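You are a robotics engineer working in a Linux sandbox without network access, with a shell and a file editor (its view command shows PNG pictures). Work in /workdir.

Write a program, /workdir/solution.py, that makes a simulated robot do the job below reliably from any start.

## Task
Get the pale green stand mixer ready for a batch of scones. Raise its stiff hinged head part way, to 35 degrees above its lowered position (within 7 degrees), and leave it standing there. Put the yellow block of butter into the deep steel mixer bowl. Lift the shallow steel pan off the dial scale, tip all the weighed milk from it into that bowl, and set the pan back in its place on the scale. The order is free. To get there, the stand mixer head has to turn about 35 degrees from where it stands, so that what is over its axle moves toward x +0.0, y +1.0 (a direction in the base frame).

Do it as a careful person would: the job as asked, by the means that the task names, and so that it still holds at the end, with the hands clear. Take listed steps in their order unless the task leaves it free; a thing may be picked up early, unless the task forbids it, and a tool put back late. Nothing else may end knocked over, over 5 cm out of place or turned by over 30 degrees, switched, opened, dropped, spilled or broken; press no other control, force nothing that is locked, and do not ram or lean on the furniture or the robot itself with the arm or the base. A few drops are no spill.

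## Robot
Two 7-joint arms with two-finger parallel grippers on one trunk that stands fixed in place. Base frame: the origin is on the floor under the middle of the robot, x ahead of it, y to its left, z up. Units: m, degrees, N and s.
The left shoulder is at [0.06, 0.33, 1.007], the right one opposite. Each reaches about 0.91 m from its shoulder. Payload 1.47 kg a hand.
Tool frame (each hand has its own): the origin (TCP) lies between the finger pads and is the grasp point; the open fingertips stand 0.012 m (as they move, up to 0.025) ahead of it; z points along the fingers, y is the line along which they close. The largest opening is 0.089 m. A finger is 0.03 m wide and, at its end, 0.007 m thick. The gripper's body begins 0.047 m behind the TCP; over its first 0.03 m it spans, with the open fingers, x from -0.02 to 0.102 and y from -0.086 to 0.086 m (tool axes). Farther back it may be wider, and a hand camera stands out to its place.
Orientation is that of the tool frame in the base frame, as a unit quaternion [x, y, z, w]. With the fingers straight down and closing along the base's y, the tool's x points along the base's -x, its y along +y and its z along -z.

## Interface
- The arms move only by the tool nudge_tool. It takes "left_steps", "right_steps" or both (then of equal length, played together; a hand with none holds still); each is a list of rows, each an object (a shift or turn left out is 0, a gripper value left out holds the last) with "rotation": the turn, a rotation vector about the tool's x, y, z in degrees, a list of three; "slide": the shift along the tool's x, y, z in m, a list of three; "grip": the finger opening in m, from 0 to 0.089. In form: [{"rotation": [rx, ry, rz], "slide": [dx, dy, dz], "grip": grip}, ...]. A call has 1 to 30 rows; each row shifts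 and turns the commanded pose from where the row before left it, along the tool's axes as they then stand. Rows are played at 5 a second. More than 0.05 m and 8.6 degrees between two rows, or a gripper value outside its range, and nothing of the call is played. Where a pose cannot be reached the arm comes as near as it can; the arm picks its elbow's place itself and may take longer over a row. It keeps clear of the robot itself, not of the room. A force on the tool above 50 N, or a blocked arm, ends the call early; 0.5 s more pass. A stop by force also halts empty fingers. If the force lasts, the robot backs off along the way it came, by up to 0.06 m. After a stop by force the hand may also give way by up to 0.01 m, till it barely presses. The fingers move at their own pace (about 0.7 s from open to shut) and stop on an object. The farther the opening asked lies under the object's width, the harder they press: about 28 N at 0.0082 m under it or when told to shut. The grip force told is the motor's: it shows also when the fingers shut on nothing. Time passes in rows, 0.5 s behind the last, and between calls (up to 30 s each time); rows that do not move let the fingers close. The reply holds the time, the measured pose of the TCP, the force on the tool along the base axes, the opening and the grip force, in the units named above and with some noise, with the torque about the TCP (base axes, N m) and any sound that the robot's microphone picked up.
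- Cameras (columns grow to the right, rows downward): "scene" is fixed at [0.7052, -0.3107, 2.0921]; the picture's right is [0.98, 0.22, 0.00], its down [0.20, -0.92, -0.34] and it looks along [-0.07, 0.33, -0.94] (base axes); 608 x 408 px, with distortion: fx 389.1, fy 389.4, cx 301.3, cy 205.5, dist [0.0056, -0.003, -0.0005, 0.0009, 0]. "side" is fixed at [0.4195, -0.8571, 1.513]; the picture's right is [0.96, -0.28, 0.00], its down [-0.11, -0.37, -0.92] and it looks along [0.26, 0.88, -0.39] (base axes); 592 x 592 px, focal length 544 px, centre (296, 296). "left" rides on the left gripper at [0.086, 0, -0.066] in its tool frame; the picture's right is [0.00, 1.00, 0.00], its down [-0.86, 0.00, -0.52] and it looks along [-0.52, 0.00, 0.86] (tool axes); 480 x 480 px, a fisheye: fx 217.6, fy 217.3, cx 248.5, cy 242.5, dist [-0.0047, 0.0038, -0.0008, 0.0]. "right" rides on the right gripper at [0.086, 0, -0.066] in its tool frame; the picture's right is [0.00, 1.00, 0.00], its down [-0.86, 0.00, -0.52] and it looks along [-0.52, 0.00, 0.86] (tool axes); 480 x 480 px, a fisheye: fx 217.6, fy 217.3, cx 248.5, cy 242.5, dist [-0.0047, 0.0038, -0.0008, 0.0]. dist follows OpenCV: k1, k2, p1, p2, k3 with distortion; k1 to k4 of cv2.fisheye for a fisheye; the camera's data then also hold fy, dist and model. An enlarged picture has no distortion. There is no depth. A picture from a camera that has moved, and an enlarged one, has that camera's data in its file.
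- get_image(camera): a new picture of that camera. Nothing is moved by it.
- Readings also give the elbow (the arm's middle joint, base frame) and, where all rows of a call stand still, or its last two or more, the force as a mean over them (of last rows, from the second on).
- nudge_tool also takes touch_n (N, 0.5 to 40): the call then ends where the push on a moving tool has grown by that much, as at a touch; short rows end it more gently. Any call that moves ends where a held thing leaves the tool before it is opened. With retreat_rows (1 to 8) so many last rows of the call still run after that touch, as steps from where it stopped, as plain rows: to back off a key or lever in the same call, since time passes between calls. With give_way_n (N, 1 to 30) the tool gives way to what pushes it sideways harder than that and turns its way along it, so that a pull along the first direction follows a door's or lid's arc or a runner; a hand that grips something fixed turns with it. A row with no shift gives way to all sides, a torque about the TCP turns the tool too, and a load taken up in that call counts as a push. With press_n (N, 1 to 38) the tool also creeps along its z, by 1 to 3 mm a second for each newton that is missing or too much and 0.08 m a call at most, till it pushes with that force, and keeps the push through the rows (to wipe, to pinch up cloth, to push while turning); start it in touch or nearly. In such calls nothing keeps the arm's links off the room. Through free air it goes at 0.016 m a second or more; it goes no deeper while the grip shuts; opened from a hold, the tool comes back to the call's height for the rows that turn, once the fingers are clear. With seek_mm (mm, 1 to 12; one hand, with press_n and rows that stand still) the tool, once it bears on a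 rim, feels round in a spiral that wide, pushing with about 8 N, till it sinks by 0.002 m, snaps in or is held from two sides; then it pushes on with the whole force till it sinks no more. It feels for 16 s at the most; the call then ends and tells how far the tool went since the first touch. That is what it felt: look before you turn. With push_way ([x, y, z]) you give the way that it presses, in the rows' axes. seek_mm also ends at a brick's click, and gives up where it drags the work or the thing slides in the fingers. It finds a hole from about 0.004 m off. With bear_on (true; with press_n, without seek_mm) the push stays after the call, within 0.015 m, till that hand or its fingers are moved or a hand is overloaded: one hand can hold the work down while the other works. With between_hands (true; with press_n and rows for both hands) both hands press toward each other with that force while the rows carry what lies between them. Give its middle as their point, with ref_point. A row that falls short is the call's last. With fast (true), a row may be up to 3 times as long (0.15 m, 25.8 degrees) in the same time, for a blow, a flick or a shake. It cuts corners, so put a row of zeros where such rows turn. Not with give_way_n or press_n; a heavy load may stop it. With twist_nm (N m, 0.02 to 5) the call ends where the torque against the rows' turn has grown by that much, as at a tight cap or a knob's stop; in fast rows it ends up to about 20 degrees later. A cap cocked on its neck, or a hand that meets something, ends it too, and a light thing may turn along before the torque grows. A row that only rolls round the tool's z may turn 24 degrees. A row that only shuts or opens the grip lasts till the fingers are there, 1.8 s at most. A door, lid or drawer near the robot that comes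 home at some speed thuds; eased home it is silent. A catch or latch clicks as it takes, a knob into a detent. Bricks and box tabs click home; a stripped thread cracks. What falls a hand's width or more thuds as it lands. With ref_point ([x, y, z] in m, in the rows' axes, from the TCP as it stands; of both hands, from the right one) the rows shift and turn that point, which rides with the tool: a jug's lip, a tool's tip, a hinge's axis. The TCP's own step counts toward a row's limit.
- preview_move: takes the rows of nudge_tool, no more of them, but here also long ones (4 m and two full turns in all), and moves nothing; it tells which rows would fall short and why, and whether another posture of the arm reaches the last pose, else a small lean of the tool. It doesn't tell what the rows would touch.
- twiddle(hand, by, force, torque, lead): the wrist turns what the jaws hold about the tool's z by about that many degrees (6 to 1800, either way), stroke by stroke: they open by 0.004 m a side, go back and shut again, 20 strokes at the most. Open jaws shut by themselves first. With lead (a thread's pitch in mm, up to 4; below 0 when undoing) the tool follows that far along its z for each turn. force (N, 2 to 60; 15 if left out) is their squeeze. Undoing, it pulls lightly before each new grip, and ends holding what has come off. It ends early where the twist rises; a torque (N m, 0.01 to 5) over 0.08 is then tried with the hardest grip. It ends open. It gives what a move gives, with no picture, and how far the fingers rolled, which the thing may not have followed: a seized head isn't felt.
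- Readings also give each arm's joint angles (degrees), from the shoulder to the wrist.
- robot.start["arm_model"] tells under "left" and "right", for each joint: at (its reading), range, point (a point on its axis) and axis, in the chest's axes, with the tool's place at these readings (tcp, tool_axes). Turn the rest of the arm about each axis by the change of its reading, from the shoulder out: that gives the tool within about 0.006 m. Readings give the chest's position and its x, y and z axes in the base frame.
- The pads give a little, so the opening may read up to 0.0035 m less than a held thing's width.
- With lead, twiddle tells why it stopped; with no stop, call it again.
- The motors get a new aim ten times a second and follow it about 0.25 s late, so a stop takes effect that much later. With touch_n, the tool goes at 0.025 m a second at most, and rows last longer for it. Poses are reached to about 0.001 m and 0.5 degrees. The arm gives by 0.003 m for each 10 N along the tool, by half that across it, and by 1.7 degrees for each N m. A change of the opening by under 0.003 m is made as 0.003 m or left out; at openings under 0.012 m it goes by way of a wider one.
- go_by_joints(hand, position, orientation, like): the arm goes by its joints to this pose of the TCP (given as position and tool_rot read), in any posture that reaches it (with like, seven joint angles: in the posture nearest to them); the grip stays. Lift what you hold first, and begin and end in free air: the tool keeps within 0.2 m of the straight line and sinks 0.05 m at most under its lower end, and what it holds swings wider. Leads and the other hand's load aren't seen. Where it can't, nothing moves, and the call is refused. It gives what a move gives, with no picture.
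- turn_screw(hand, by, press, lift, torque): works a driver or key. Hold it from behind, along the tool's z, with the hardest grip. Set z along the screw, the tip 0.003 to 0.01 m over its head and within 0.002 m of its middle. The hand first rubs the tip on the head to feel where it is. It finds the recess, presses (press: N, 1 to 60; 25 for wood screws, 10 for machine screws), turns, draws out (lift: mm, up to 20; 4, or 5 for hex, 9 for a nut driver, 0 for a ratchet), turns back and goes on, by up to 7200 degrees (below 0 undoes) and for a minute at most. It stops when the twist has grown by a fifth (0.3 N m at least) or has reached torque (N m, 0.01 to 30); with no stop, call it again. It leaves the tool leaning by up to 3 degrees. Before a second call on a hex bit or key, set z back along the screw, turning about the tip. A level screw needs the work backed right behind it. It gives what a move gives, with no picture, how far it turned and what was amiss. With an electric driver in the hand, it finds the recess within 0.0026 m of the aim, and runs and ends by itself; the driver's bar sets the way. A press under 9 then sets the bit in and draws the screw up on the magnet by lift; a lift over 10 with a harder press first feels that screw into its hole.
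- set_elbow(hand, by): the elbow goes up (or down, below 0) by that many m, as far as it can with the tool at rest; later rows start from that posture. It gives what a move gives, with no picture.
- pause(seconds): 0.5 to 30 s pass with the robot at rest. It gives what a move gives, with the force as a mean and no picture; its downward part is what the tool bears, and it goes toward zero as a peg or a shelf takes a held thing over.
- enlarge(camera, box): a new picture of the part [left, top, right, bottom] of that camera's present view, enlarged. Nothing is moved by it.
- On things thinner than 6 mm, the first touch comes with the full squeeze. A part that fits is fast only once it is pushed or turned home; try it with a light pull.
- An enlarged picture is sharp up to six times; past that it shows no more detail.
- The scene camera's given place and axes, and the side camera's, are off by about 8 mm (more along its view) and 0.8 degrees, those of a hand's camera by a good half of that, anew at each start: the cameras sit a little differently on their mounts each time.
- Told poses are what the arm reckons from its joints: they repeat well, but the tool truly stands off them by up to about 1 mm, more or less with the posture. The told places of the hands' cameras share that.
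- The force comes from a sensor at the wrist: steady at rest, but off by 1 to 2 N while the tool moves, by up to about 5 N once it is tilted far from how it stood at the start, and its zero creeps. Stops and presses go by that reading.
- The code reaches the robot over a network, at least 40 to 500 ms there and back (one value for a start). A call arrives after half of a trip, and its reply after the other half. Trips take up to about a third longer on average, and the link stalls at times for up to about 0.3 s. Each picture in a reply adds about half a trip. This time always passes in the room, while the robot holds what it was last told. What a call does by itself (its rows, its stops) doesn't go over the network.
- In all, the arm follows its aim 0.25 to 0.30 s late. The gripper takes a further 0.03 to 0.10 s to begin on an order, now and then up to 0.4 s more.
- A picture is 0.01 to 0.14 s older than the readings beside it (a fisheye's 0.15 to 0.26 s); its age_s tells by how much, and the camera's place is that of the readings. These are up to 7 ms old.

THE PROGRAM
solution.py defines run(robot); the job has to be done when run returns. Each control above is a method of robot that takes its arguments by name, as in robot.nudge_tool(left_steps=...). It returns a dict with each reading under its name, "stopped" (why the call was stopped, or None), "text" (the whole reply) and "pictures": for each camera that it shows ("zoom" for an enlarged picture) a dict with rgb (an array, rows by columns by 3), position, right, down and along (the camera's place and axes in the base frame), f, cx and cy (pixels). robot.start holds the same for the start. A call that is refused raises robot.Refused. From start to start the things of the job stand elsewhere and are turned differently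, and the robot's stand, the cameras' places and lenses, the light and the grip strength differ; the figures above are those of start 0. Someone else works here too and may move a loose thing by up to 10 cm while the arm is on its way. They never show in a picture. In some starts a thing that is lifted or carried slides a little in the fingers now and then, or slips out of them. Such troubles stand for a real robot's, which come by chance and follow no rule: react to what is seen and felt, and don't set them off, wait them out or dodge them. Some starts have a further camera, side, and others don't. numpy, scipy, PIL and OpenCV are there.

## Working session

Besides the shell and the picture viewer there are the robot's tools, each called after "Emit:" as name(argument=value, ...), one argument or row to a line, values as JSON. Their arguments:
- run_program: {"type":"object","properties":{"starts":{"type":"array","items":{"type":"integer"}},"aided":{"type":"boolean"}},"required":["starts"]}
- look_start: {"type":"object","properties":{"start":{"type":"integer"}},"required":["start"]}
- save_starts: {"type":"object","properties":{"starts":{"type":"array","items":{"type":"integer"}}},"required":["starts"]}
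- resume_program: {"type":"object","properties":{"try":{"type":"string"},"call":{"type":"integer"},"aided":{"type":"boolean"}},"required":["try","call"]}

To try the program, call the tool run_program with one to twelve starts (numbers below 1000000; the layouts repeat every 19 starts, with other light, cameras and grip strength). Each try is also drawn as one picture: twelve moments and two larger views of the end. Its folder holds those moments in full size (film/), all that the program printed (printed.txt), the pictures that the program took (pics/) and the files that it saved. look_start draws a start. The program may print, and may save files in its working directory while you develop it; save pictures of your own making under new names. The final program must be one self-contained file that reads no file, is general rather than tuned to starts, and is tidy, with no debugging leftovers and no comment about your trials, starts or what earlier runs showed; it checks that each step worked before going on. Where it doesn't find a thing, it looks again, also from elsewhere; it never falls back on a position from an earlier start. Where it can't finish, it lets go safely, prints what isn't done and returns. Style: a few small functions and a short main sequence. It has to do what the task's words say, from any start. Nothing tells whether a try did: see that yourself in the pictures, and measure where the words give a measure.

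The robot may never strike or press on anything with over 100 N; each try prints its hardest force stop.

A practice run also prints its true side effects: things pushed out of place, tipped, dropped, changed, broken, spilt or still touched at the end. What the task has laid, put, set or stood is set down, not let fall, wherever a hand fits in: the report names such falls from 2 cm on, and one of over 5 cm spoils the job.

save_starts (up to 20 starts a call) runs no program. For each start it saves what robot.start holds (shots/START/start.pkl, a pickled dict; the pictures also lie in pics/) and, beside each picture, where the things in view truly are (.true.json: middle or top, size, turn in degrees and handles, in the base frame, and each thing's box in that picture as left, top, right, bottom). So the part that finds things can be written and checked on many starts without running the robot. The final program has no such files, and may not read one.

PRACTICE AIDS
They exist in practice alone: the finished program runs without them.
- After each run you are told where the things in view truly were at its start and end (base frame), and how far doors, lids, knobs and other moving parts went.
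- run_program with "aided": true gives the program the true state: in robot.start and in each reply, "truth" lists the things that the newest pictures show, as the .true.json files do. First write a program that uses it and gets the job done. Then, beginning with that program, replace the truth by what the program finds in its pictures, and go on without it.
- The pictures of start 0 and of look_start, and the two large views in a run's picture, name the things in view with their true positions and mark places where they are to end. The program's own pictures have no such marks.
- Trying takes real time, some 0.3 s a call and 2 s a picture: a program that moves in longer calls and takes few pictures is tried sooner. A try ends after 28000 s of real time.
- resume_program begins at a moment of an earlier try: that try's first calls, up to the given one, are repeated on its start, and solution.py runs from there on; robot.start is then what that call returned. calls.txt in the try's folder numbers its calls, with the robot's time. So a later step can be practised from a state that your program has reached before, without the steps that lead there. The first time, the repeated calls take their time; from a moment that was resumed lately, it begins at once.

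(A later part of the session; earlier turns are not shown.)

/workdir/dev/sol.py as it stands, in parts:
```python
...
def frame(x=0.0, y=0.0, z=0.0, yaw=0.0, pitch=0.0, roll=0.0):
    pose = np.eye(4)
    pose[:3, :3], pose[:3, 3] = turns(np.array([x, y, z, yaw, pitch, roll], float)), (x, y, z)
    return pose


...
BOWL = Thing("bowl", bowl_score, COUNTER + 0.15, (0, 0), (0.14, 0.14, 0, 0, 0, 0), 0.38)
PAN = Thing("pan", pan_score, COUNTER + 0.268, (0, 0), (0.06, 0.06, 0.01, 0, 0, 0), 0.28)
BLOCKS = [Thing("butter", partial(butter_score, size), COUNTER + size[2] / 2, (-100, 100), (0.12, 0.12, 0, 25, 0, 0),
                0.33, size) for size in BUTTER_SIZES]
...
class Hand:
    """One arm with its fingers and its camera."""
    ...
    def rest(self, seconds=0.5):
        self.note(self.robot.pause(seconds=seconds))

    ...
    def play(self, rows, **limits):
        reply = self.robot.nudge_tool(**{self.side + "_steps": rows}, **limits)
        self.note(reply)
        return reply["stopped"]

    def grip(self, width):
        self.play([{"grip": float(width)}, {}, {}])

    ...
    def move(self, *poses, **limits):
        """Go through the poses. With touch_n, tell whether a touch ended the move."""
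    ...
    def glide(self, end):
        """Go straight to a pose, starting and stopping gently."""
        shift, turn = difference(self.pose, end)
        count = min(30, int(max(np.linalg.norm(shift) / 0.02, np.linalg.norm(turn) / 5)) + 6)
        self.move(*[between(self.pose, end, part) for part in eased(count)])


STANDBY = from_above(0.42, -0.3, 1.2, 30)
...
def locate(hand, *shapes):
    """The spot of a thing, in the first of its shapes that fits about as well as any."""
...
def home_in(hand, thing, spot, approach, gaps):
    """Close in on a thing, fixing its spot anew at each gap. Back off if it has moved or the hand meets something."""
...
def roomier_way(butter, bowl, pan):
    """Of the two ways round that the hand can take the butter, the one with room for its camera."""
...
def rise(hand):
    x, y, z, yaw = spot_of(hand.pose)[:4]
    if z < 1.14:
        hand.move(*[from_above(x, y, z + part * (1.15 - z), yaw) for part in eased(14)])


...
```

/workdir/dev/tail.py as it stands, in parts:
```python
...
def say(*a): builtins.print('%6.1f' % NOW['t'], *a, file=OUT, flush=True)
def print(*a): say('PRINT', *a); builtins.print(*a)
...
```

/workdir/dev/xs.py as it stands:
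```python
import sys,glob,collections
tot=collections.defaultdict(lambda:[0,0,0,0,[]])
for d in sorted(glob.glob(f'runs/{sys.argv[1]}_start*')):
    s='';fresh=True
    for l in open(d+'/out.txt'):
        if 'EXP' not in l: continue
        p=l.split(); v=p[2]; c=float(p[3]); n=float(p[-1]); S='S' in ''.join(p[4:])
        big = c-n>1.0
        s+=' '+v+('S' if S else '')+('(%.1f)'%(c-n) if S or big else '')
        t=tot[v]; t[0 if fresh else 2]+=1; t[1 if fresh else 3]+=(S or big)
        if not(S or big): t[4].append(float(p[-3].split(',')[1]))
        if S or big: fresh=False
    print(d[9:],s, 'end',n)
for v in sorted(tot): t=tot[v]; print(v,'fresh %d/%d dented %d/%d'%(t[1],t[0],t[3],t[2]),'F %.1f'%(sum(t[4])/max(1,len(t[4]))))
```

```bash
cd /workdir; cat > dev/x15.py <<'P'


def run(robot):
    hand = Hand(robot, "right")
    block = BLOCKS[0]
    for _ in range(3):
        try:
            bowl, pan, butter = locate(hand, BOWL), locate(hand, PAN), locate(hand, block)
            butter[3] = roomier_way(butter, bowl, pan)
            hand.glide(STANDBY)
            butter = home_in(hand, block, butter, over_butter, (0.19, 0.04, 0))
            break
        except Trouble:
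            rise(hand); hand.glide(STANDBY)
    def call(rows):
        st = hand.play(rows)
        return ' %.1f,%.1f%s' % (hand.width * 1e3, hand.squeeze, 'S' * bool(st))
    r = robot.preview_move(right_steps=[{}]); say('KEYS', list(r), r['text'])
    r = robot.get_image(camera='side' if 'side' in robot.start['pictures'] else 'scene'); say('KEYS', list(r), r['text'])
    c = 0.055
    for k in range(20):
        call([{'grip': float(c + .0045)}]); call([{'grip': float(c + .0014)}])
        t0 = NOW['t']
        o = call([{'grip': float(c - .0017), 'slide': [0.0002 * (-1) ** k, 0, 0]}]) + '@%.2f' % (NOW['t'] - t0)
        for _ in range(14):
            r = robot.preview_move(right_steps=[{}])
            if 'right_width' not in r: break
            o += ' %.1f,%.1f' % (r['right_width'] * 1e3, r['right_gripper_force'])
        o += '@%.2f' % (NOW['t'] - t0)
        est = []
        for _ in range(2):
            o += call([{'slide': [0, 0, 0]}] * 2)
            est.append(hand.width + np.interp(hand.squeeze, (0, 1.1, 2, 3.1, 5, 6.5, 9), (-1, .6, 1.3, 1.9, 2.5, 3, 3.8)) / 1000)
        n = np.mean(est)
        say('EXP', 'p', '%.1f' % (c * 1e3), o, '-> %.1f' % (n * 1e3))
        c += (n - c) * (1 if abs(n - c) > .0008 else .25)
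    hand.grip(0.07)
P
cat dev/sol.py dev/x15.py dev/tail.py > solution.py
```

```text
(no output)
```

Emit:
run_program(
  starts=[9,15],
  aided=true,
)

```text
start 9: the program ran to its end; ended at 136 s after 140 calls; force stops 0; side effects: butter broken; picture: runs/043_start9/film.png
truly, at the start (base frame, m): stand mixer head middle [0.544, 0.33, 1.186], turned to -0.0 degrees (shut 0.0, open 50.0); butter middle [0.571, -0.317, 0.918], turned 83.0 degrees; mixer bowl middle [0.539, -0.064, 0.975], turned -46.0 degrees; scale pan middle [0.872, -0.038, 1.147], turned -180.0 degrees; stand mixer speed dial middle [0.617, 0.405, 1.189], turned to 0.0 degrees (shut 0.0, open 120.0); stand mixer beater middle [0.545, 0.25, 1.032], turned to 0.0 degrees (shut 0.0, open 180.0); stand mixer middle [0.545, 0.32, 1.013], turned 0.0 degrees
truly, at the end (base frame, m): stand mixer head middle [0.544, 0.33, 1.186], turned to -0.0 degrees (shut 0.0, open 50.0); butter middle [0.571, -0.316, 0.918], turned 83.0 degrees; mixer bowl middle [0.539, -0.064, 0.975], turned -46.0 degrees; scale pan middle [0.872, -0.038, 1.147], turned -180.0 degrees; stand mixer speed dial middle [0.617, 0.405, 1.189], turned to 0.0 degrees (shut 0.0, open 120.0); stand mixer beater middle [0.545, 0.25, 1.032], turned to 0.0 degrees (shut 0.0, open 180.0); stand mixer middle [0.545, 0.32, 1.013], turned 0.0 degrees; dial scale middle [0.851, -0.017, 0.998], turned -135.0 degrees
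truly, parts that move: stand mixer head turns from 0 (shut) to 50 (open) degrees: -0 at the start, -0 to -0 on the way, -0 at the end; stand mixer speed dial turns from 0 (shut) to 120 (open) degrees: 0 at the start, 0 to 0 on the way, 0 at the end; stand mixer beater turns from 0 (shut) to 180 (open) degrees: 0 at the start, 0 to 0 on the way, 0 at the end; dial scale cradle slides from -2 (shut) to 16 (open) mm: 0.4 at the start, 0.4 to 0.4 on the way, 0.4 at the end

start 15: the program ran to its end; ended at 157 s after 140 calls; force stops 0; side effects: butter broken; picture: runs/043_start15/film.png
truly, at the start (base frame, m): stand mixer head middle [0.544, 0.28, 1.186], turned to -0.0 degrees (shut 0.0, open 50.0); butter middle [0.516, -0.324, 0.918], turned -132.0 degrees; mixer bowl middle [0.537, -0.08, 0.975], turned -41.0 degrees; scale pan middle [0.872, -0.088, 1.147], turned -180.0 degrees; stand mixer speed dial middle [0.617, 0.355, 1.189], turned to 0.0 degrees (shut 0.0, open 120.0); stand mixer beater middle [0.545, 0.2, 1.032], turned to 0.0 degrees (shut 0.0, open 180.0); stand mixer middle [0.545, 0.27, 1.013], turned 0.0 degrees
truly, at the end (base frame, m): stand mixer head middle [0.544, 0.28, 1.186], turned to -0.0 degrees (shut 0.0, open 50.0); butter middle [0.516, -0.323, 0.918], turned -132.0 degrees; mixer bowl middle [0.537, -0.08, 0.975], turned -41.0 degrees; scale pan middle [0.872, -0.088, 1.147], turned -180.0 degrees; stand mixer speed dial middle [0.617, 0.355, 1.189], turned to 0.0 degrees (shut 0.0, open 120.0); stand mixer beater middle [0.545, 0.2, 1.032], turned to 0.0 degrees (shut 0.0, open 180.0); stand mixer middle [0.545, 0.27, 1.013], turned 0.0 degrees; dial scale needle middle [0.791, -0.008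, 1.007], turned to 9.0 degrees (shut -60.0, open 380.0); dial scale middle [0.851, -0.067, 0.998], turned -135.0 degrees
truly, parts that move: stand mixer head turns from 0 (shut) to 50 (open) degrees: -0 at the start, -0 to -0 on the way, -0 at the end; stand mixer speed dial turns from 0 (shut) to 120 (open) degrees: 0 at the start, 0 to 0 on the way, 0 at the end; stand mixer beater turns from 0 (shut) to 180 (open) degrees: 0 at the start, 0 to 0 on the way, 0 at the end; dial scale cradle slides from -2 (shut) to 16 (open) mm: 0.4 at the start, 0.4 to 0.4 on the way, 0.4 at the end; dial scale needle turns from -60 (shut) to 380 (open) degrees: 9 at the start, 9 to 9 on the way, 9 at the end
```

```bash
cd /workdir; grep -h KEYS runs/043_start9/out.txt | cut -c1-600; grep -h EXP runs/043_start*/out.txt | cut -c12-
```

```text
  30.8 KEYS ['stopped', 'text', 'every row is in reach', 'truth', 'pictures'] every row is in reach
  30.8 KEYS ['stopped', 'text', 'taken', 'truth', 'pictures'] taken
p 55.0  53.6,1.9@0.90@0.90 53.6,1.8 53.6,1.9 -> 54.8
p 54.9  53.6,2.3@0.90@0.90 53.6,2.4 53.6,2.6 -> 55.2
p 55.0  53.6,0.1S@1.50@1.50 53.6,0.9 53.6,0.0 -> 53.3
p 53.3  51.1,0.3S@1.70@1.70 51.1,0.4 51.1,0.8 -> 51.0
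p 51.0  50.0,1.3S@1.60@1.60 50.0,2.3 50.0,1.6 -> 51.2
p 51.0  49.7,2.4@0.90@0.90 49.7,2.3 49.7,2.5 -> 51.2
p 51.1  51.4,0.0S@1.60@1.60 49.3,1.5 49.3,2.3 -> 50.5
p 50.9  49.7,1.1@1.40@1.40 49.7,0.9 49.7,1.5 -> 50.3
p 50.8  49.3,0.9@1.50@1.50 49.3,1.6 49.3,1.6 -> 50.3
p 50.7  47.9,4.2@1.40@1.40 47.9,3.6 47.9,3.5 -> 49.9
p 50.5  50.8,0.0S@1.70@1.70 48.3,1.7 48.3,1.6 -> 49.3
p 49.3  47.9,2.2@1.50@1.50 47.9,2.7 47.9,2.1 -> 49.4
p 49.4  47.9,2.3@1.50@1.50 47.9,2.1 47.9,2.0 -> 49.2
p 49.3  47.6,3.5@1.50@1.50 47.6,4.4 47.6,4.0 -> 49.8
p 49.5  48.3,1.5@1.50@1.50 48.3,1.7 48.3,2.3 -> 49.6
p 49.5  45.8,0.0@1.10@1.10 47.9,3.3S 47.6,2.2 -> 49.4
p 49.5  47.9,1.3@0.90@0.90 47.9,1.0 47.9,0.6 -> 48.1
p 48.1  47.3,2.9@1.40@1.40 47.3,3.6 47.3,3.7 -> 49.4
p 49.4  47.9,2.2@1.50@1.50 47.9,1.9 47.9,1.8 -> 49.1
p 49.3  49.7,0.0@1.60@1.60 47.6,1.9S 47.6,1.7 -> 48.7
p 55.0  54.0,1.8@0.90@0.90 54.0,2.1 54.0,2.1 -> 55.4
p 55.1  50.9,18.0@0.80@0.80 53.6,0.0S 54.0,0.5 -> 53.2
p 53.2  52.4,3.0S@1.40@1.40 52.1,2.2 52.1,2.2 -> 53.5
p 53.2  51.7,3.5@1.40@1.40 51.7,3.6 51.7,3.6 -> 53.8
p 53.4  50.2,20.5@0.80@0.80 54.0,0.0S 51.7,1.9 -> 53.0
p 53.3  50.9,3.6@0.90@0.90 50.9,3.9 50.9,3.9 -> 53.1
p 53.2  48.6,19.1@0.80@0.80 51.7,0.6S 52.1,0.7 -> 51.8
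p 51.8  50.9,2.5S@1.30@1.30 50.5,2.1 50.5,2.4 -> 51.9
p 51.9  48.6,16.8@0.80@0.80 50.5,1.4S 50.5,1.5 -> 51.4
p 51.7  50.5,1.8S@1.60@1.60 50.5,1.9 50.5,1.8 -> 51.7
p 51.7  47.5,19.9@0.80@0.80 50.2,0.0S 50.5,0.1 -> 49.4
p 49.4  46.0,21.5@1.10@1.10 49.8,0.0S 47.9,3.8 -> 49.4
p 49.4  47.5,8.1@0.80@0.80 48.6,3.2S 48.3,2.8 -> 50.3
p 50.3  48.6,1.8@1.30@1.30 48.6,1.8 48.6,1.7 -> 49.7
p 50.1  48.6,1.4@0.80@0.80 48.6,2.1 48.6,2.0 -> 49.9
p 50.1  46.4,19.9@0.80@0.80 49.0,0.5S 49.0,1.5 -> 49.3
p 49.9  48.6,2.1@0.80@0.80 48.6,1.7 48.6,2.2 -> 49.8
p 49.9  48.6,2.5@0.80@0.80 48.6,2.3 48.6,2.4 -> 50.1
p 49.9  48.3,2.3S@1.50@1.50 48.3,2.3 48.3,2.4 -> 49.8
p 49.9  46.7,17.6@0.80@0.80 48.6,0.4S 49.0,1.3 -> 49.0
```

```bash
cd /workdir; python3 - <<'P'
import glob,re,collections,numpy as np
H=collections.defaultdict(list); cnt=collections.Counter()
for d in sorted(glob.glob('runs/04[012]_start*')):
    for l in open(d+'/out.txt'):
        if 'EXP' not in l: continue
        p=l.split(); v=p[2]; c=float(p[3]); n=float(p[-1]); r=p[4:8]
        if d[5:8]=='042': v='f'
        if d[5:8]=='040': v='a'
        S=[('S' in x) for x in r]
        cnt[v,tuple(S)]+=1
        if not any(S) and c-n<1.0: H[v].append(np.mean([float(x.split(',')[1]) for x in r[1:]]))
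for k in sorted(cnt): print(k[0],''.join('S' if s else '.' for s in k[1]),cnt[k])
for v in H: print(v,np.histogram(H[v],np.arange(0,10,.33))[0])
P
grep -h "EXP e" runs/041*/out.txt | cut -c12- | head -48
```

```text
a .... 151
a ..S. 1
a .S.. 34
a .SS. 2
a S... 1
b .... 40
b .S.. 7
b .SS. 1
c .... 43
c .S.. 3
c .SS. 1
c .SSS 1
d .... 42
d .S.. 4
d .SS. 2
e .... 26
e S... 20
e SS.. 2
f .... 159
f .S.. 129
a [ 0  0  0  0  0  0  0  0  0  1  0  0  2 24 38 19 13  8 12 18  4  5  3  1
  0  0  0  0  1  0]
f [ 0  0  1  1 16 36 38 27  6  6 10 11  3  0  1  0  0  0  0  0  0  0  2  0
  0  0  0  0  0  0]
b [ 0  0  0  0  0  1  1  4 10  4  4 10  4  2  0  0  0  0  0  0  0  0  0  0
  0  0  0  0  0  0]
e [0 0 0 0 0 0 0 0 0 0 0 0 0 0 0 0 0 0 0 0 2 8 5 2 6 0 1 2 0 0]
c [ 0  0  0  0  0  0  0  0  0  0  0  3  2  7  3 10  1  2  4  3  5  1  0  1
  0  1  0  0  0  0]
d [0 0 0 0 0 0 0 0 0 0 0 2 2 5 9 5 1 1 7 4 3 3 0 0 0 0 0 0 0 0]
e 52.2  50.8,2.5 49.1,7.3 49.1,7.5 49.1,7.0 -> 52.3
e 52.3  52.4,0.0S 48.8,7.6 48.8,7.8 48.8,8.1 -> 52.3
e 50.4  48.8,2.6 47.2,7.3 47.2,6.9 47.2,7.7 -> 50.5
e 50.4  48.8,1.2S 47.2,7.8 47.2,7.0 47.2,7.3 -> 50.4
e 48.9  47.6,2.4S 46.0,7.0 46.0,7.3 46.0,7.2 -> 49.2
e 49.0  47.6,1.7 46.0,7.0 46.0,7.0 46.0,7.5 -> 49.2
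e 47.8  48.4,0.0S 44.9,7.5 44.9,7.1 44.9,7.4 -> 48.1
e 47.7  46.4,2.1S 44.9,6.8 44.9,7.4 44.9,6.8 -> 48.1
e 55.0  52.8,0.9S 46.8,0.1S 50.4,0.7 50.4,1.2 -> 50.7
e 51.1  49.2,1.1S 47.5,6.2 47.5,5.9 47.5,6.2 -> 50.4
e 50.8  49.2,1.8 47.3,7.7 47.3,8.5 47.3,8.0 -> 50.9
e 47.4  46.1,2.2 44.4,7.8 44.4,8.4 44.4,7.8 -> 47.9
e 47.5  46.1,2.2 44.4,6.8 44.4,7.7 44.4,7.1 -> 47.7
e 47.4  46.1,1.6 44.4,7.1 44.4,7.0 44.4,7.1 -> 47.6
e 47.4  46.1,1.7 44.4,8.2 44.4,7.9 44.4,8.2 -> 47.9
e 47.5  46.1,1.2S 44.4,7.3 44.4,6.9 44.4,7.0 -> 47.5
e 52.2  50.8,2.1 49.3,7.2 49.3,7.7 49.3,7.1 -> 52.6
e 52.3  50.8,1.3 49.3,7.3 49.3,6.9 49.3,7.2 -> 52.5
e 49.2  47.6,0.9S 45.5,7.1 45.5,7.1 45.5,7.1 -> 48.7
e 47.8  46.5,1.5S 44.8,7.2 44.8,6.9 44.8,6.7 -> 47.9
e 47.8  46.5,2.0 44.8,7.2 44.8,7.1 44.8,7.1 -> 48.0
e 45.4  44.1,2.6 42.3,8.0 42.3,8.2 42.3,8.3 -> 45.9
e 45.5  44.1,1.9S 42.3,7.1 42.3,7.6 42.3,7.3 -> 45.6
e 45.3  44.1,1.4 42.3,7.8 42.3,8.0 42.3,8.2 -> 45.8
e 54.9  52.4,0.0S 51.3,3.9 51.3,4.4 51.3,4.3 -> 53.6
e 52.1  50.8,2.5 49.2,7.4 49.2,7.2 49.2,6.7 -> 52.3
e 52.4  50.8,1.3S 48.8,5.6 49.2,5.9 49.2,5.9 -> 52.0
e 52.0  52.0,0.1S 48.8,4.5 48.8,4.9 48.8,5.3 -> 51.3
e 50.2  49.7,4.5S 47.6,7.1 47.6,6.7 47.6,7.1 -> 50.7
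e 50.6  49.2,2.6 47.6,6.7 47.6,6.8 47.6,7.0 -> 50.7
e 49.2  48.3,3.0 46.7,8.4 46.7,8.9 46.7,8.5 -> 50.4
e 50.4  48.8,0.5S 47.1,5.6 47.1,5.6 47.1,5.5 -> 49.8
e 53.9  52.5,2.1 50.9,7.2 50.9,7.5 50.9,7.3 -> 54.2
e 51.0  49.6,2.2 48.0,8.3 48.0,7.7 48.0,8.4 -> 51.5
e 51.0  49.6,1.2 47.7,7.4 47.7,7.1 47.7,7.2 -> 50.9
e 49.2  48.0,0.4S 46.1,7.1 46.1,6.8 46.1,6.6 -> 49.2
e 47.4  46.1,2.3 44.5,9.5 44.5,9.1 44.5,9.1 -> 48.3
e 46.2  46.1,0.0S 43.2,9.9 43.2,9.0 43.2,9.4 -> 47.0
e 46.7  45.1,2.2S 43.5,7.3 43.5,7.9 43.5,7.9 -> 46.9
e 46.8  45.1,1.9S 43.5,7.0 43.5,7.0 43.5,7.2 -> 46.7
e 55.0  52.8,1.3S 50.9,2.4S 50.5,2.3 50.9,3.1 -> 52.4
e 50.3  48.6,2.2 47.1,7.6 47.1,7.2 47.1,7.2 -> 50.3
e 50.3  47.9,3.6 47.1,8.0 47.1,7.8 47.1,7.4 -> 50.5
e 50.4  48.6,1.8 47.1,7.2 47.1,7.2 47.1,7.0 -> 50.3
e 50.4  49.0,2.2 47.1,6.7 47.1,6.3 47.1,7.3 -> 50.2
e 50.1  48.6,2.1 47.1,7.8 47.1,7.7 47.1,7.9 -> 50.5
e 49.9  48.6,2.5 46.7,9.0 46.7,8.7 46.7,9.1 -> 50.5
e 49.8  48.3,1.5S 46.7,7.4 46.7,6.9 46.7,7.7 -> 50.0
```

```bash
cd /workdir; cat > dev/x16.py <<'P'


def run(robot):
    hand = Hand(robot, "right")
    block = BLOCKS[0]
    for _ in range(3):
        try:
            bowl, pan, butter = locate(hand, BOWL), locate(hand, PAN), locate(hand, block)
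            butter[3] = roomier_way(butter, bowl, pan)
            hand.glide(STANDBY)
            butter = home_in(hand, block, butter, over_butter, (0.19, 0.04, 0))
            break
        except Trouble:
            rise(hand); hand.glide(STANDBY)
    base = hand.pose
    def call(rows):
        t0 = NOW['t']; st = hand.play(rows)
        return ' %.1f,%.1f%s,%.1fs' % (hand.width * 1e3, hand.squeeze, 'S' * bool(st), NOW['t'] - t0)
    V = dict(g=[[1.2], [-1.9, -5]], h=[[2.2], [-.9, -4]], i=[[1.2], [-5]], j=[[1.7], [-1.4, -4.5]], k=[[8], [-5]], l=[[1.7], [-1.4], [-4.5]])
    c = 0.055
    rng = np.random.default_rng(int(abs(base[0, 3]) * 1e6))
    for k in range(54):
        if k % 6 == 0: order = rng.permutation(list(V))
        v = order[k % 6]
        hand.play([{'grip': float(c + V[v][0][0] / 1000)}] + hand.rows([base @ frame(z=.002 * 0)]))
        o = []
        for ws in V[v][1:]:
            rows = [{'grip': float(c + w / 1000), 'slide': [0.0015 * (-1) ** n * (len(ws) > 1), 0, 0]} for n, w in enumerate(ws)]
            o += [call(rows + [{}] * 4)]
        o += [call([{'slide': [0, 0, 0]}] * 2)]
        n = hand.width + np.interp(hand.squeeze, (0, 1.1, 2, 3.1, 5, 6.5, 9), (-1, .6, 1.3, 1.9, 2.5, 2.9, 3.6)) / 1000
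        o = ''.join(o)
        say('EXP', v, '%.1f' % (c * 1e3), o, '-> %.1f' % (n * 1e3))
        c += (n - c) * (1 if abs(n - c) > .0009 else .25)
        if c < 0.035: break
    hand.grip(0.07)
P
cat dev/sol.py dev/x16.py dev/tail.py > solution.py
```

```text
(no output)
```

Emit:
run_program(
  starts=[127,132,9,15,18],
  aided=true,
)

```text
start 127: the program ran to its end; ended at 284 s after 189 calls; force stops 0; side effects: butter broken; picture: runs/044_start127/film.png
truly, at the start (base frame, m): stand mixer head middle [0.544, 0.33, 1.186], turned to -0.0 degrees (shut 0.0, open 50.0); butter middle [0.454, -0.29, 0.918], turned -150.0 degrees; mixer bowl middle [0.553, -0.081, 0.975], turned -102.0 degrees; scale pan middle [0.872, -0.038, 1.147], turned -180.0 degrees; stand mixer speed dial middle [0.617, 0.405, 1.189], turned to 0.0 degrees (shut 0.0, open 120.0); stand mixer beater middle [0.545, 0.25, 1.032], turned to 0.0 degrees (shut 0.0, open 180.0); stand mixer middle [0.545, 0.32, 1.013], turned 0.0 degrees
truly, at the end (base frame, m): stand mixer head middle [0.544, 0.33, 1.186], turned to -0.0 degrees (shut 0.0, open 50.0); butter middle [0.454, -0.291, 0.918], turned -151.0 degrees; mixer bowl middle [0.553, -0.081, 0.975], turned -102.0 degrees; scale pan middle [0.872, -0.038, 1.147], turned -180.0 degrees; stand mixer speed dial middle [0.617, 0.405, 1.189], turned to 0.0 degrees (shut 0.0, open 120.0); stand mixer beater middle [0.545, 0.25, 1.032], turned to 0.0 degrees (shut 0.0, open 180.0); stand mixer middle [0.545, 0.32, 1.013], turned 0.0 degrees
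truly, parts that move: stand mixer head turns from 0 (shut) to 50 (open) degrees: -0 at the start, -0 to -0 on the way, -0 at the end; stand mixer speed dial turns from 0 (shut) to 120 (open) degrees: 0 at the start, 0 to 0 on the way, 0 at the end; stand mixer beater turns from 0 (shut) to 180 (open) degrees: 0 at the start, 0 to 0 on the way, 0 at the end

start 132: the program ran to its end; ended at 274 s after 186 calls; force stops 0; side effects: butter broken; picture: runs/044_start132/film.png
truly, at the start (base frame, m): stand mixer head middle [0.544, 0.33, 1.186], turned to -0.0 degrees (shut 0.0, open 50.0); butter middle [0.519, -0.215, 0.918], turned 149.0 degrees; mixer bowl middle [0.501, -0.005, 0.975], turned 85.0 degrees; scale pan middle [0.872, -0.038, 1.147], turned -180.0 degrees; stand mixer speed dial middle [0.617, 0.405, 1.189], turned to 0.0 degrees (shut 0.0, open 120.0); stand mixer beater middle [0.545, 0.25, 1.032], turned to 0.0 degrees (shut 0.0, open 180.0); stand mixer middle [0.545, 0.32, 1.013], turned 0.0 degrees
truly, at the end (base frame, m): stand mixer head middle [0.544, 0.33, 1.186], turned to -0.0 degrees (shut 0.0, open 50.0); butter middle [0.521, -0.217, 0.918], turned 148.0 degrees; mixer bowl middle [0.501, -0.005, 0.975], turned 85.0 degrees; scale pan middle [0.872, -0.038, 1.147], turned -180.0 degrees; stand mixer speed dial middle [0.617, 0.405, 1.189], turned to 0.0 degrees (shut 0.0, open 120.0); stand mixer beater middle [0.545, 0.25, 1.032], turned to 0.0 degrees (shut 0.0, open 180.0); stand mixer middle [0.545, 0.32, 1.013], turned 0.0 degrees; dial scale middle [0.851, -0.017, 0.998], turned -135.0 degrees
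truly, parts that move: stand mixer head turns from 0 (shut) to 50 (open) degrees: -0 at the start, -0 to -0 on the way, -0 at the end; stand mixer speed dial turns from 0 (shut) to 120 (open) degrees: 0 at the start, 0 to 0 on the way, 0 at the end; stand mixer beater turns from 0 (shut) to 180 (open) degrees: 0 at the start, 0 to 0 on the way, 0 at the end

start 9: the program ran to its end; ended at 270 s after 189 calls; force stops 0; side effects: butter broken; picture: runs/044_start9/film.png
truly, at the start (base frame, m): stand mixer head middle [0.544, 0.33, 1.186], turned to -0.0 degrees (shut 0.0, open 50.0); butter middle [0.571, -0.317, 0.918], turned 83.0 degrees; mixer bowl middle [0.539, -0.064, 0.975], turned -46.0 degrees; scale pan middle [0.872, -0.038, 1.147], turned -180.0 degrees; stand mixer speed dial middle [0.617, 0.405, 1.189], turned to 0.0 degrees (shut 0.0, open 120.0); stand mixer beater middle [0.545, 0.25, 1.032], turned to 0.0 degrees (shut 0.0, open 180.0); stand mixer middle [0.545, 0.32, 1.013], turned 0.0 degrees
truly, at the end (base frame, m): stand mixer head middle [0.544, 0.33, 1.186], turned to -0.0 degrees (shut 0.0, open 50.0); butter middle [0.571, -0.31, 0.918], turned 83.0 degrees; mixer bowl middle [0.539, -0.064, 0.975], turned -46.0 degrees; scale pan middle [0.872, -0.038, 1.147], turned -180.0 degrees; stand mixer speed dial middle [0.617, 0.405, 1.189], turned to 0.0 degrees (shut 0.0, open 120.0); stand mixer beater middle [0.545, 0.25, 1.032], turned to 0.0 degrees (shut 0.0, open 180.0); stand mixer middle [0.545, 0.32, 1.013], turned 0.0 degrees; dial scale middle [0.851, -0.017, 0.998], turned -135.0 degrees
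truly, parts that move: stand mixer head turns from 0 (shut) to 50 (open) degrees: -0 at the start, -0 to -0 on the way, -0 at the end; stand mixer speed dial turns from 0 (shut) to 120 (open) degrees: 0 at the start, 0 to 0 on the way, 0 at the end; stand mixer beater turns from 0 (shut) to 180 (open) degrees: 0 at the start, 0 to 0 on the way, 0 at the end; dial scale cradle slides from -2 (shut) to 16 (open) mm: 0.4 at the start, 0.4 to 0.4 on the way, 0.4 at the end

start 15: the program ran to its end; ended at 287 s after 189 calls; force stops 0; side effects: none; picture: runs/044_start15/film.png
truly, at the start (base frame, m): stand mixer head middle [0.544, 0.28, 1.186], turned to -0.0 degrees (shut 0.0, open 50.0); butter middle [0.516, -0.324, 0.918], turned -132.0 degrees; mixer bowl middle [0.537, -0.08, 0.975], turned -41.0 degrees; scale pan middle [0.872, -0.088, 1.147], turned -180.0 degrees; stand mixer speed dial middle [0.617, 0.355, 1.189], turned to 0.0 degrees (shut 0.0, open 120.0); stand mixer beater middle [0.545, 0.2, 1.032], turned to 0.0 degrees (shut 0.0, open 180.0); stand mixer middle [0.545, 0.27, 1.013], turned 0.0 degrees
truly, at the end (base frame, m): stand mixer head middle [0.544, 0.28, 1.186], turned to -0.0 degrees (shut 0.0, open 50.0); butter middle [0.517, -0.321, 0.918], turned -131.0 degrees; mixer bowl middle [0.537, -0.08, 0.975], turned -41.0 degrees; scale pan middle [0.872, -0.088, 1.147], turned -180.0 degrees; stand mixer speed dial middle [0.617, 0.355, 1.189], turned to 0.0 degrees (shut 0.0, open 120.0); stand mixer beater middle [0.545, 0.2, 1.032], turned to 0.0 degrees (shut 0.0, open 180.0); stand mixer middle [0.545, 0.27, 1.013], turned 0.0 degrees; dial scale needle middle [0.791, -0.008, 1.007],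 turned to 9.0 degrees (shut -60.0, open 380.0); dial scale middle [0.851, -0.067, 0.998], turned -135.0 degrees
truly, parts that move: stand mixer head turns from 0 (shut) to 50 (open) degrees: -0 at the start, -0 to -0 on the way, -0 at the end; stand mixer speed dial turns from 0 (shut) to 120 (open) degrees: 0 at the start, 0 to 0 on the way, 0 at the end; stand mixer beater turns from 0 (shut) to 180 (open) degrees: 0 at the start, 0 to 0 on the way, 0 at the end; dial scale cradle slides from -2 (shut) to 16 (open) mm: 0.4 at the start, 0.4 to 0.4 on the way, 0.4 at the end; dial scale needle turns from -60 (shut) to 380 (open) degrees: 9 at the start, 9 to 9 on the way, 9 at the end

start 18: the program ran to its end; ended at 313 s after 199 calls; force stops 0; side effects: none; picture: runs/044_start18/film.png
truly, at the start (base frame, m): stand mixer head middle [0.544, 0.33, 1.186], turned to -0.0 degrees (shut 0.0, open 50.0); butter middle [0.519, -0.215, 0.918], turned 149.0 degrees; mixer bowl middle [0.501, -0.005, 0.975], turned 85.0 degrees; scale pan middle [0.872, -0.038, 1.147], turned -180.0 degrees; stand mixer speed dial middle [0.617, 0.405, 1.189], turned to 0.0 degrees (shut 0.0, open 120.0); stand mixer beater middle [0.545, 0.25, 1.032], turned to 0.0 degrees (shut 0.0, open 180.0); stand mixer middle [0.545, 0.32, 1.013], turned 0.0 degrees
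truly, at the end (base frame, m): stand mixer head middle [0.544, 0.33, 1.186], turned to -0.0 degrees (shut 0.0, open 50.0); butter middle [0.617, -0.206, 0.918], turned 153.0 degrees; mixer bowl middle [0.501, -0.005, 0.975], turned 85.0 degrees; scale pan middle [0.872, -0.038, 1.147], turned -180.0 degrees; stand mixer speed dial middle [0.617, 0.405, 1.189], turned to 0.0 degrees (shut 0.0, open 120.0); stand mixer beater middle [0.545, 0.25, 1.032], turned to 0.0 degrees (shut 0.0, open 180.0); dial scale middle [0.851, -0.017, 0.998], turned -135.0 degrees; stand mixer middle [0.545, 0.32, 1.013], turned 0.0 degrees; dial scale cradle middle [0.872, -0.038, 1.12], slid to 0.0004 (shut -0.002, open 0.016)
truly, parts that move: stand mixer head turns from 0 (shut) to 50 (open) degrees: -0 at the start, -0 to -0 on the way, -0 at the end; stand mixer speed dial turns from 0 (shut) to 120 (open) degrees: 0 at the start, 0 to 0 on the way, 0 at the end; stand mixer beater turns from 0 (shut) to 180 (open) degrees: 0 at the start, 0 to 0 on the way, 0 at the end; dial scale cradle slides from -2 (shut) to 16 (open) mm: 0.4 at the start, 0.4 to 0.4 on the way, 0.4 at the end
```

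```bash
cd /workdir; python3 dev/xs.py 044; grep -h EXP runs/044_start15/out.txt | head -18 | cut -c12-;  grep -h "EXP.*[0-9]S" runs/044_start*/out.txt | cut -c12-
```

```text
start127  j lS(2.2) hS(1.1) g k i l k j hS(2.2) g i l h j i g k k i l g h j i lS(0.2) j h g k j lS(0.3) g i h k g i h l k j h j lS(0.2) k i g l h i j k g end 49.7
start132  g i j l h k k j h i l g i k h j l g j g i l k hS(4.0) g h j l i k g h l i j k h lS(0.7) i g k j h i j lS(0.3) g k l k i j g hS(1.6) end 49.5
start15  j g h l k i j g k l i h g l h k j i l h j g k i j k h l i g g i k j l h l g k h j i l g j i k h g i l j h k end 55.2
start18  i g j l k h k l g j i hS(3.7) g l h i j k h i k l j g j h k i l g l k i h g j k l g h j i i g h l k j i g k j l h end 52.1
start9  lS(2.7) g k j i h j h g k i lS(0.4) j h k i l g k g i lS(0.5) h j g h i l k j g j i l k h h lS(0.1) k g j i i k g j h l j i k g l h end 51.5
g fresh 0/15 dented 0/30 F 7.6
h fresh 2/15 dented 3/30 F 5.2
i fresh 0/15 dented 0/30 F 7.2
j fresh 0/16 dented 0/29 F 6.4
k fresh 0/15 dented 0/30 F 7.2
l fresh 2/17 dented 8/28 F 6.5
j 55.0  52.2,6.7,1.9s 52.2,7.3,1.2s -> 55.3
g 55.1  51.4,9.0,1.9s 51.4,8.7,1.1s -> 54.9
h 55.0  52.8,5.0,1.9s 52.8,5.5,1.2s -> 55.4
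l 55.1  53.9,1.6,1.7s 52.2,6.9,2.4s 52.2,6.6,1.2s -> 55.1
k 55.1  52.2,7.9,1.9s 52.2,8.1,1.1s -> 55.5
i 55.2  52.2,7.2,2.0s 52.2,7.3,1.1s -> 55.3
j 55.3  52.2,7.4,2.4s 52.2,7.3,1.1s -> 55.3
g 55.3  52.2,7.4,1.9s 52.2,6.9,1.1s -> 55.2
k 55.3  52.2,7.6,2.1s 52.2,7.2,1.2s -> 55.3
l 55.3  54.2,1.1,1.7s 52.5,4.8,1.9s 52.5,5.4,1.1s -> 55.1
i 55.2  52.2,7.1,2.1s 52.2,7.1,1.2s -> 55.3
h 55.2  52.8,4.9,1.9s 52.8,4.6,1.1s -> 55.2
g 55.2  52.2,7.4,1.9s 52.2,7.4,1.2s -> 55.4
l 55.3  53.2,3.3,1.7s 52.2,6.3,1.7s 52.2,6.0,1.1s -> 55.0
h 55.2  52.8,4.1,2.5s 52.5,4.4,1.1s -> 54.8
k 55.1  52.2,7.6,2.1s 52.2,7.7,1.2s -> 55.4
j 55.2  52.5,6.3,1.9s 52.5,6.2,1.1s -> 55.3
i 55.2  52.2,6.4,2.1s 52.2,6.8,1.2s -> 55.2
l 55.0  53.6,0.1S,1.6s 51.2,2.6S,1.8s 51.2,2.5,1.1s -> 52.8
h 52.8  49.7,3.1S,2.0s 49.7,3.4,1.1s -> 51.7
h 51.7  50.1,0.1S,2.6s 48.0,2.3,1.0s -> 49.5
l 50.0  48.8,0.2S,1.4s 46.8,6.6,1.9s 46.8,7.0,1.1s -> 49.8
l 49.9  48.8,0.2S,1.6s 46.4,7.4,2.2s 46.4,7.6,1.1s -> 49.6
l 49.7  50.1,0.1S,1.5s 46.4,7.4,1.9s 46.4,7.2,1.0s -> 49.5
h 55.2  52.1,0.0S,2.0s 52.1,0.1,1.0s -> 51.2
l 51.9  52.8,0.0S,1.5s 48.5,6.0,1.8s 48.5,5.9,1.1s -> 51.2
l 51.3  49.9,0.0S,1.5s 48.5,5.3,1.8s 48.5,5.1,1.0s -> 51.0
h 51.1  49.2,0.0S,1.8s 47.5,3.4,1.0s -> 49.5
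h 55.1  48.8,19.4,2.5s 52.4,0.0S,0.7s -> 51.4
l 55.0  53.6,0.1S,1.5s 51.3,2.3S,1.4s 50.9,2.1,1.0s -> 52.3
l 52.2  51.3,0.1S,1.5s 49.0,6.0,2.2s 49.0,6.3,1.0s -> 51.8
l 51.9  52.4,0.0S,1.5s 48.6,6.4,1.8s 48.6,6.2,1.0s -> 51.4
l 51.6  50.5,0.5S,1.6s 48.3,7.2,2.1s 48.3,7.7,1.0s -> 51.5
```

```bash
cd /workdir; cat > dev/x17.py <<'P'


def run(robot):
    hand = Hand(robot, "right")
    block = BLOCKS[0]
    for _ in range(3):
        try:
            bowl, pan, butter = locate(hand, BOWL), locate(hand, PAN), locate(hand, block)
            butter[3] = roomier_way(butter, bowl, pan)
            hand.glide(STANDBY)
            butter = home_in(hand, block, butter, over_butter, (0.19, 0.04, 0))
            break
        except Trouble:
            rise(hand); hand.glide(STANDBY)
    base = hand.pose
    def pinch(depth, start=8):
        hand.grip(.055 + start / 1000)
        st = hand.play([{'grip': .055 - depth / 1000}] + [{}] * 4)
        return ' %.1f,%.1f%s' % (hand.width * 1e3, hand.squeeze, 'S' * bool(st))
    def probe():
        hand.grip(.07); hand.move(base)
        return ''.join(pinch(5) for _ in range(3))
    say('EXP probe', probe())
    if base[0, 3] < .52 and base[1, 3] < -.25:
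        for roll in (3, 6, 9, 12, 15, 20):
            o = ''
            for sign in (1, -1, 1):
                hand.grip(.089); hand.move(frame(z=.035 * np.sin(np.radians(roll))) @ base @ frame(roll=sign * roll))
                o += pinch(5, 20) + ' Fz %.1f' % -hand.load
                top = hand.pose
                hand.move(frame(z=.02) @ top); o += ' up %.1f,%.1f' % (hand.width * 1e3, hand.squeeze)
                hand.move(frame(z=.02) @ base); hand.move(base @ frame(z=-.001))
            say('EXP roll', roll, o, '| probe', probe())
    else:
        for depth in (5.5, 6, 6.5, 7, 8, 9, 11):
            o = ''.join(pinch(depth) for _ in range(4)); hand.rest(20)
            say('EXP depth', depth, o, 'held %.1f,%.1f' % (hand.width * 1e3, hand.squeeze), '| probe', probe())
    hand.grip(0.07)
P
cat dev/sol.py dev/x17.py dev/tail.py > solution.py
```

```text
(no output)
```

Emit:
run_program(
  starts=[127,132,9,15],
  aided=true,
)

```text
start 127: the program crashed; ended at 142 s after 95 calls; force stops 0; side effects: butter is still touched; picture: runs/045_start127/film.png
truly, at the start (base frame, m): stand mixer head middle [0.544, 0.33, 1.186], turned to -0.0 degrees (shut 0.0, open 50.0); butter middle [0.454, -0.29, 0.918], turned -150.0 degrees; mixer bowl middle [0.553, -0.081, 0.975], turned -102.0 degrees; scale pan middle [0.872, -0.038, 1.147], turned -180.0 degrees; stand mixer speed dial middle [0.617, 0.405, 1.189], turned to 0.0 degrees (shut 0.0, open 120.0); stand mixer beater middle [0.545, 0.25, 1.032], turned to 0.0 degrees (shut 0.0, open 180.0); stand mixer middle [0.545, 0.32, 1.013], turned 0.0 degrees
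truly, at the end (base frame, m): stand mixer head middle [0.544, 0.33, 1.186], turned to -0.0 degrees (shut 0.0, open 50.0); butter middle [0.456, -0.292, 0.932], turned -150.0 degrees; mixer bowl middle [0.553, -0.081, 0.975], turned -102.0 degrees; scale pan middle [0.872, -0.038, 1.147], turned -180.0 degrees; stand mixer speed dial middle [0.617, 0.405, 1.189], turned to 0.0 degrees (shut 0.0, open 120.0); stand mixer beater middle [0.545, 0.25, 1.032], turned to 0.0 degrees (shut 0.0, open 180.0); stand mixer middle [0.545, 0.32, 1.013], turned 0.0 degrees
truly, parts that move: stand mixer head turns from 0 (shut) to 50 (open) degrees: -0 at the start, -0 to -0 on the way, -0 at the end; stand mixer speed dial turns from 0 (shut) to 120 (open) degrees: 0 at the start, 0 to 0 on the way, 0 at the end; stand mixer beater turns from 0 (shut) to 180 (open) degrees: 0 at the start, 0 to 0 on the way, 0 at the end
Traceback (most recent call last):
  File "solution.py", line 758, in run
    try: _run(Spy(robot))
         ~~~~^^^^^^^^^^^^
  File "solution.py", line 694, in run
    hand.move(frame(z=.02) @ top); o += ' up %.1f,%.1f' % (hand.width * 1e3, hand.squeeze)
    ~~~~~~~~~^^^^^^^^^^^^^^^^^^^^
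  File "solution.py", line 299, in move
    raise Trouble(stopped)
<run_path>.Trouble: stopped in row 1 (right hand): the held thing left the tool; the commanded pose is now the measured one

start 132: the program ran to its end; ended at 372 s after 142 calls; force stops 0; side effects: butter broken; picture: runs/045_start132/film.png
truly, at the start (base frame, m): stand mixer head middle [0.544, 0.33, 1.186], turned to -0.0 degrees (shut 0.0, open 50.0); butter middle [0.519, -0.215, 0.918], turned 149.0 degrees; mixer bowl middle [0.501, -0.005, 0.975], turned 85.0 degrees; scale pan middle [0.872, -0.038, 1.147], turned -180.0 degrees; stand mixer speed dial middle [0.617, 0.405, 1.189], turned to 0.0 degrees (shut 0.0, open 120.0); stand mixer beater middle [0.545, 0.25, 1.032], turned to 0.0 degrees (shut 0.0, open 180.0); stand mixer middle [0.545, 0.32, 1.013], turned 0.0 degrees
truly, at the end (base frame, m): stand mixer head middle [0.544, 0.33, 1.186], turned to -0.0 degrees (shut 0.0, open 50.0); butter middle [0.52, -0.215, 0.918], turned 149.0 degrees; mixer bowl middle [0.501, -0.005, 0.975], turned 85.0 degrees; scale pan middle [0.872, -0.038, 1.147], turned -180.0 degrees; stand mixer speed dial middle [0.617, 0.405, 1.189], turned to 0.0 degrees (shut 0.0, open 120.0); stand mixer beater middle [0.545, 0.25, 1.032], turned to 0.0 degrees (shut 0.0, open 180.0); stand mixer middle [0.545, 0.32, 1.013], turned 0.0 degrees; dial scale middle [0.851, -0.017, 0.998], turned -135.0 degrees
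truly, parts that move: stand mixer head turns from 0 (shut) to 50 (open) degrees: -0 at the start, -0 to -0 on the way, -0 at the end; stand mixer speed dial turns from 0 (shut) to 120 (open) degrees: 0 at the start, 0 to 0 on the way, 0 at the end; stand mixer beater turns from 0 (shut) to 180 (open) degrees: 0 at the start, 0 to 0 on the way, 0 at the end

start 9: the program ran to its end; ended at 367 s after 145 calls; force stops 0; side effects: butter broken; picture: runs/045_start9/film.png
truly, at the start (base frame, m): stand mixer head middle [0.544, 0.33, 1.186], turned to -0.0 degrees (shut 0.0, open 50.0); butter middle [0.571, -0.317, 0.918], turned 83.0 degrees; mixer bowl middle [0.539, -0.064, 0.975], turned -46.0 degrees; scale pan middle [0.872, -0.038, 1.147], turned -180.0 degrees; stand mixer speed dial middle [0.617, 0.405, 1.189], turned to 0.0 degrees (shut 0.0, open 120.0); stand mixer beater middle [0.545, 0.25, 1.032], turned to 0.0 degrees (shut 0.0, open 180.0); stand mixer middle [0.545, 0.32, 1.013], turned 0.0 degrees
truly, at the end (base frame, m): stand mixer head middle [0.544, 0.33, 1.186], turned to -0.0 degrees (shut 0.0, open 50.0); butter middle [0.571, -0.316, 0.918], turned 83.0 degrees; mixer bowl middle [0.539, -0.064, 0.975], turned -46.0 degrees; scale pan middle [0.872, -0.038, 1.147], turned -180.0 degrees; stand mixer speed dial middle [0.617, 0.405, 1.189], turned to 0.0 degrees (shut 0.0, open 120.0); stand mixer beater middle [0.545, 0.25, 1.032], turned to 0.0 degrees (shut 0.0, open 180.0); stand mixer middle [0.545, 0.32, 1.013], turned 0.0 degrees; dial scale middle [0.851, -0.017, 0.998], turned -135.0 degrees
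truly, parts that move: stand mixer head turns from 0 (shut) to 50 (open) degrees: -0 at the start, -0 to -0 on the way, -0 at the end; stand mixer speed dial turns from 0 (shut) to 120 (open) degrees: 0 at the start, 0 to 0 on the way, 0 at the end; stand mixer beater turns from 0 (shut) to 180 (open) degrees: 0 at the start, 0 to 0 on the way, 0 at the end; dial scale cradle slides from -2 (shut) to 16 (open) mm: 0.4 at the start, 0.4 to 0.4 on the way, 0.4 at the end

start 15: the program crashed; ended at 145 s after 95 calls; force stops 0; side effects: butter is still touched; picture: runs/045_start15/film.png
truly, at the start (base frame, m): stand mixer head middle [0.544, 0.28, 1.186], turned to -0.0 degrees (shut 0.0, open 50.0); butter middle [0.516, -0.324, 0.918], turned -132.0 degrees; mixer bowl middle [0.537, -0.08, 0.975], turned -41.0 degrees; scale pan middle [0.872, -0.088, 1.147], turned -180.0 degrees; stand mixer speed dial middle [0.617, 0.355, 1.189], turned to 0.0 degrees (shut 0.0, open 120.0); stand mixer beater middle [0.545, 0.2, 1.032], turned to 0.0 degrees (shut 0.0, open 180.0); stand mixer middle [0.545, 0.27, 1.013], turned 0.0 degrees
truly, at the end (base frame, m): stand mixer head middle [0.544, 0.28, 1.186], turned to -0.0 degrees (shut 0.0, open 50.0); butter middle [0.521, -0.32, 0.932], turned -131.0 degrees; mixer bowl middle [0.537, -0.08, 0.975], turned -41.0 degrees; scale pan middle [0.872, -0.088, 1.147], turned -180.0 degrees; stand mixer speed dial middle [0.617, 0.355, 1.189], turned to 0.0 degrees (shut 0.0, open 120.0); stand mixer beater middle [0.545, 0.2, 1.032], turned to 0.0 degrees (shut 0.0, open 180.0); stand mixer middle [0.545, 0.27, 1.013], turned 0.0 degrees; dial scale needle middle [0.791, -0.008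, 1.007], turned to 9.0 degrees (shut -60.0, open 380.0); dial scale middle [0.851, -0.067, 0.998], turned -135.0 degrees
truly, parts that move: stand mixer head turns from 0 (shut) to 50 (open) degrees: -0 at the start, -0 to -0 on the way, -0 at the end; stand mixer speed dial turns from 0 (shut) to 120 (open) degrees: 0 at the start, 0 to 0 on the way, 0 at the end; stand mixer beater turns from 0 (shut) to 180 (open) degrees: 0 at the start, 0 to 0 on the way, 0 at the end; dial scale cradle slides from -2 (shut) to 16 (open) mm: 0.4 at the start, 0.4 to 0.4 on the way, 0.4 at the end; dial scale needle turns from -60 (shut) to 380 (open) degrees: 9 at the start, 9 to 9 on the way, 9 at the end
Traceback (most recent call last):
  File "solution.py", line 758, in run
    try: _run(Spy(robot))
         ~~~~^^^^^^^^^^^^
  File "solution.py", line 694, in run
    hand.move(frame(z=.02) @ top); o += ' up %.1f,%.1f' % (hand.width * 1e3, hand.squeeze)
    ~~~~~~~~~^^^^^^^^^^^^^^^^^^^^
  File "solution.py", line 299, in move
    raise Trouble(stopped)
<run_path>.Trouble: stopped in row 1 (right hand): the held thing left the tool; the commanded pose is now the measured one
```

```bash
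cd /workdir; for d in runs/045*; do echo $d; grep -h EXP $d/out.txt | cut -c12-; done
```

```text
runs/045_start127
probe  51.6,7.9 52.0,7.1 51.6,7.2
roll 3  52.4,9.8 Fz 0.4 up 51.6,8.2 52.4,10.3 Fz 2.9 up 51.6,8.2 52.4,9.7 Fz 0.5 up 51.6,7.5 | probe  51.6,7.5 52.0,7.8 52.0,7.7
roll 6  53.2,12.5 Fz 3.2 up 51.6,8.5 52.8,11.7 Fz 3.0 up 51.6,8.3 52.8,11.1 Fz 2.7 up 51.2,7.5 | probe  51.2,7.1 51.6,6.5 51.2,7.0
runs/045_start132
probe  52.1,6.7 52.1,7.5 52.1,7.3
depth 5.5  51.1,10.4 51.6,9.5 51.6,9.7 51.6,9.4 held 51.1,9.4 | probe  52.1,8.1 51.6,7.3 51.6,7.5
depth 6  51.1,10.0 51.1,9.0 51.1,10.3 51.1,9.8 held 51.1,9.6 | probe  51.6,8.2 51.6,6.9 51.6,7.8
depth 6.5  50.9,11.3 50.9,12.1 50.9,11.8 50.9,10.8 held 50.9,10.7 | probe  51.6,7.4 51.6,7.5 52.1,7.0
depth 7  50.9,12.2 50.9,12.8 50.9,13.1 50.9,12.6 held 50.9,12.1 | probe  51.6,8.4 51.6,7.7 51.6,7.0
depth 8  49.7,13.8 49.9,11.9 49.9,12.7 49.9,12.9 held 49.9,12.0 | probe  51.6,4.1 51.6,5.0 51.1,5.9
depth 9  48.7,13.7 48.7,12.7 48.7,12.4 49.2,12.6 held 49.2,13.0 | probe  51.1,3.5 50.9,1.6S 50.4,2.0
depth 11  47.5,15.7 47.5,15.3 47.5,15.9 47.3,15.9 held 47.3,16.1 | probe  49.2,4.1 50.4,0.0S 50.4,0.1
runs/045_start15
probe  52.2,7.5 52.2,7.2 52.2,7.7
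roll 3  52.5,10.0 Fz 2.9 up 51.4,7.7 52.5,10.7 Fz 2.9 up 51.4,7.4 52.5,9.9 Fz 2.8 up 51.4,8.6 | probe  51.4,7.8 52.2,8.2 52.2,7.1
roll 6  53.2,12.2 Fz 3.6 up 51.4,5.7 53.2,13.2 Fz 3.2 up 51.4,8.0 53.2,12.4 Fz 3.0 up 51.4,8.1 | probe  51.4,7.5 51.4,7.3 51.4,7.4
runs/045_start9
probe  51.7,7.6 51.7,7.7 52.1,7.3
depth 5.5  51.3,9.8 51.7,9.7 51.3,9.2 51.7,9.0 held 51.7,9.6 | probe  51.7,8.4 52.1,7.7 51.7,7.6
depth 6  51.3,10.1 51.7,9.5 51.3,9.5 51.3,11.4 held 51.3,11.5 | probe  52.1,7.4 52.1,7.7 52.1,7.0
depth 6.5  51.3,11.3 51.3,12.0 51.3,11.8 50.9,12.5 held 50.9,12.7 | probe  52.1,7.4 51.7,7.7 52.1,7.8
depth 7  50.9,12.3 50.9,12.0 50.9,12.4 50.9,13.0 held 50.9,12.7 | probe  52.1,7.5 52.1,7.5 51.7,7.3
depth 8  50.5,14.4 50.2,15.3 50.5,14.1 50.2,14.2 held 50.2,14.7 | probe  51.3,7.0 51.7,5.3 51.7,6.0
depth 9  50.2,14.8 49.8,15.4 49.8,16.5 49.0,15.4 held 49.0,15.7 | probe  50.9,3.1S 50.9,2.8 50.9,2.6
depth 11  47.9,15.6 47.9,17.7 47.9,15.8 47.5,16.1 held 47.5,16.0 | probe  50.5,1.8S 52.1,0.0S 50.5,0.0S
```

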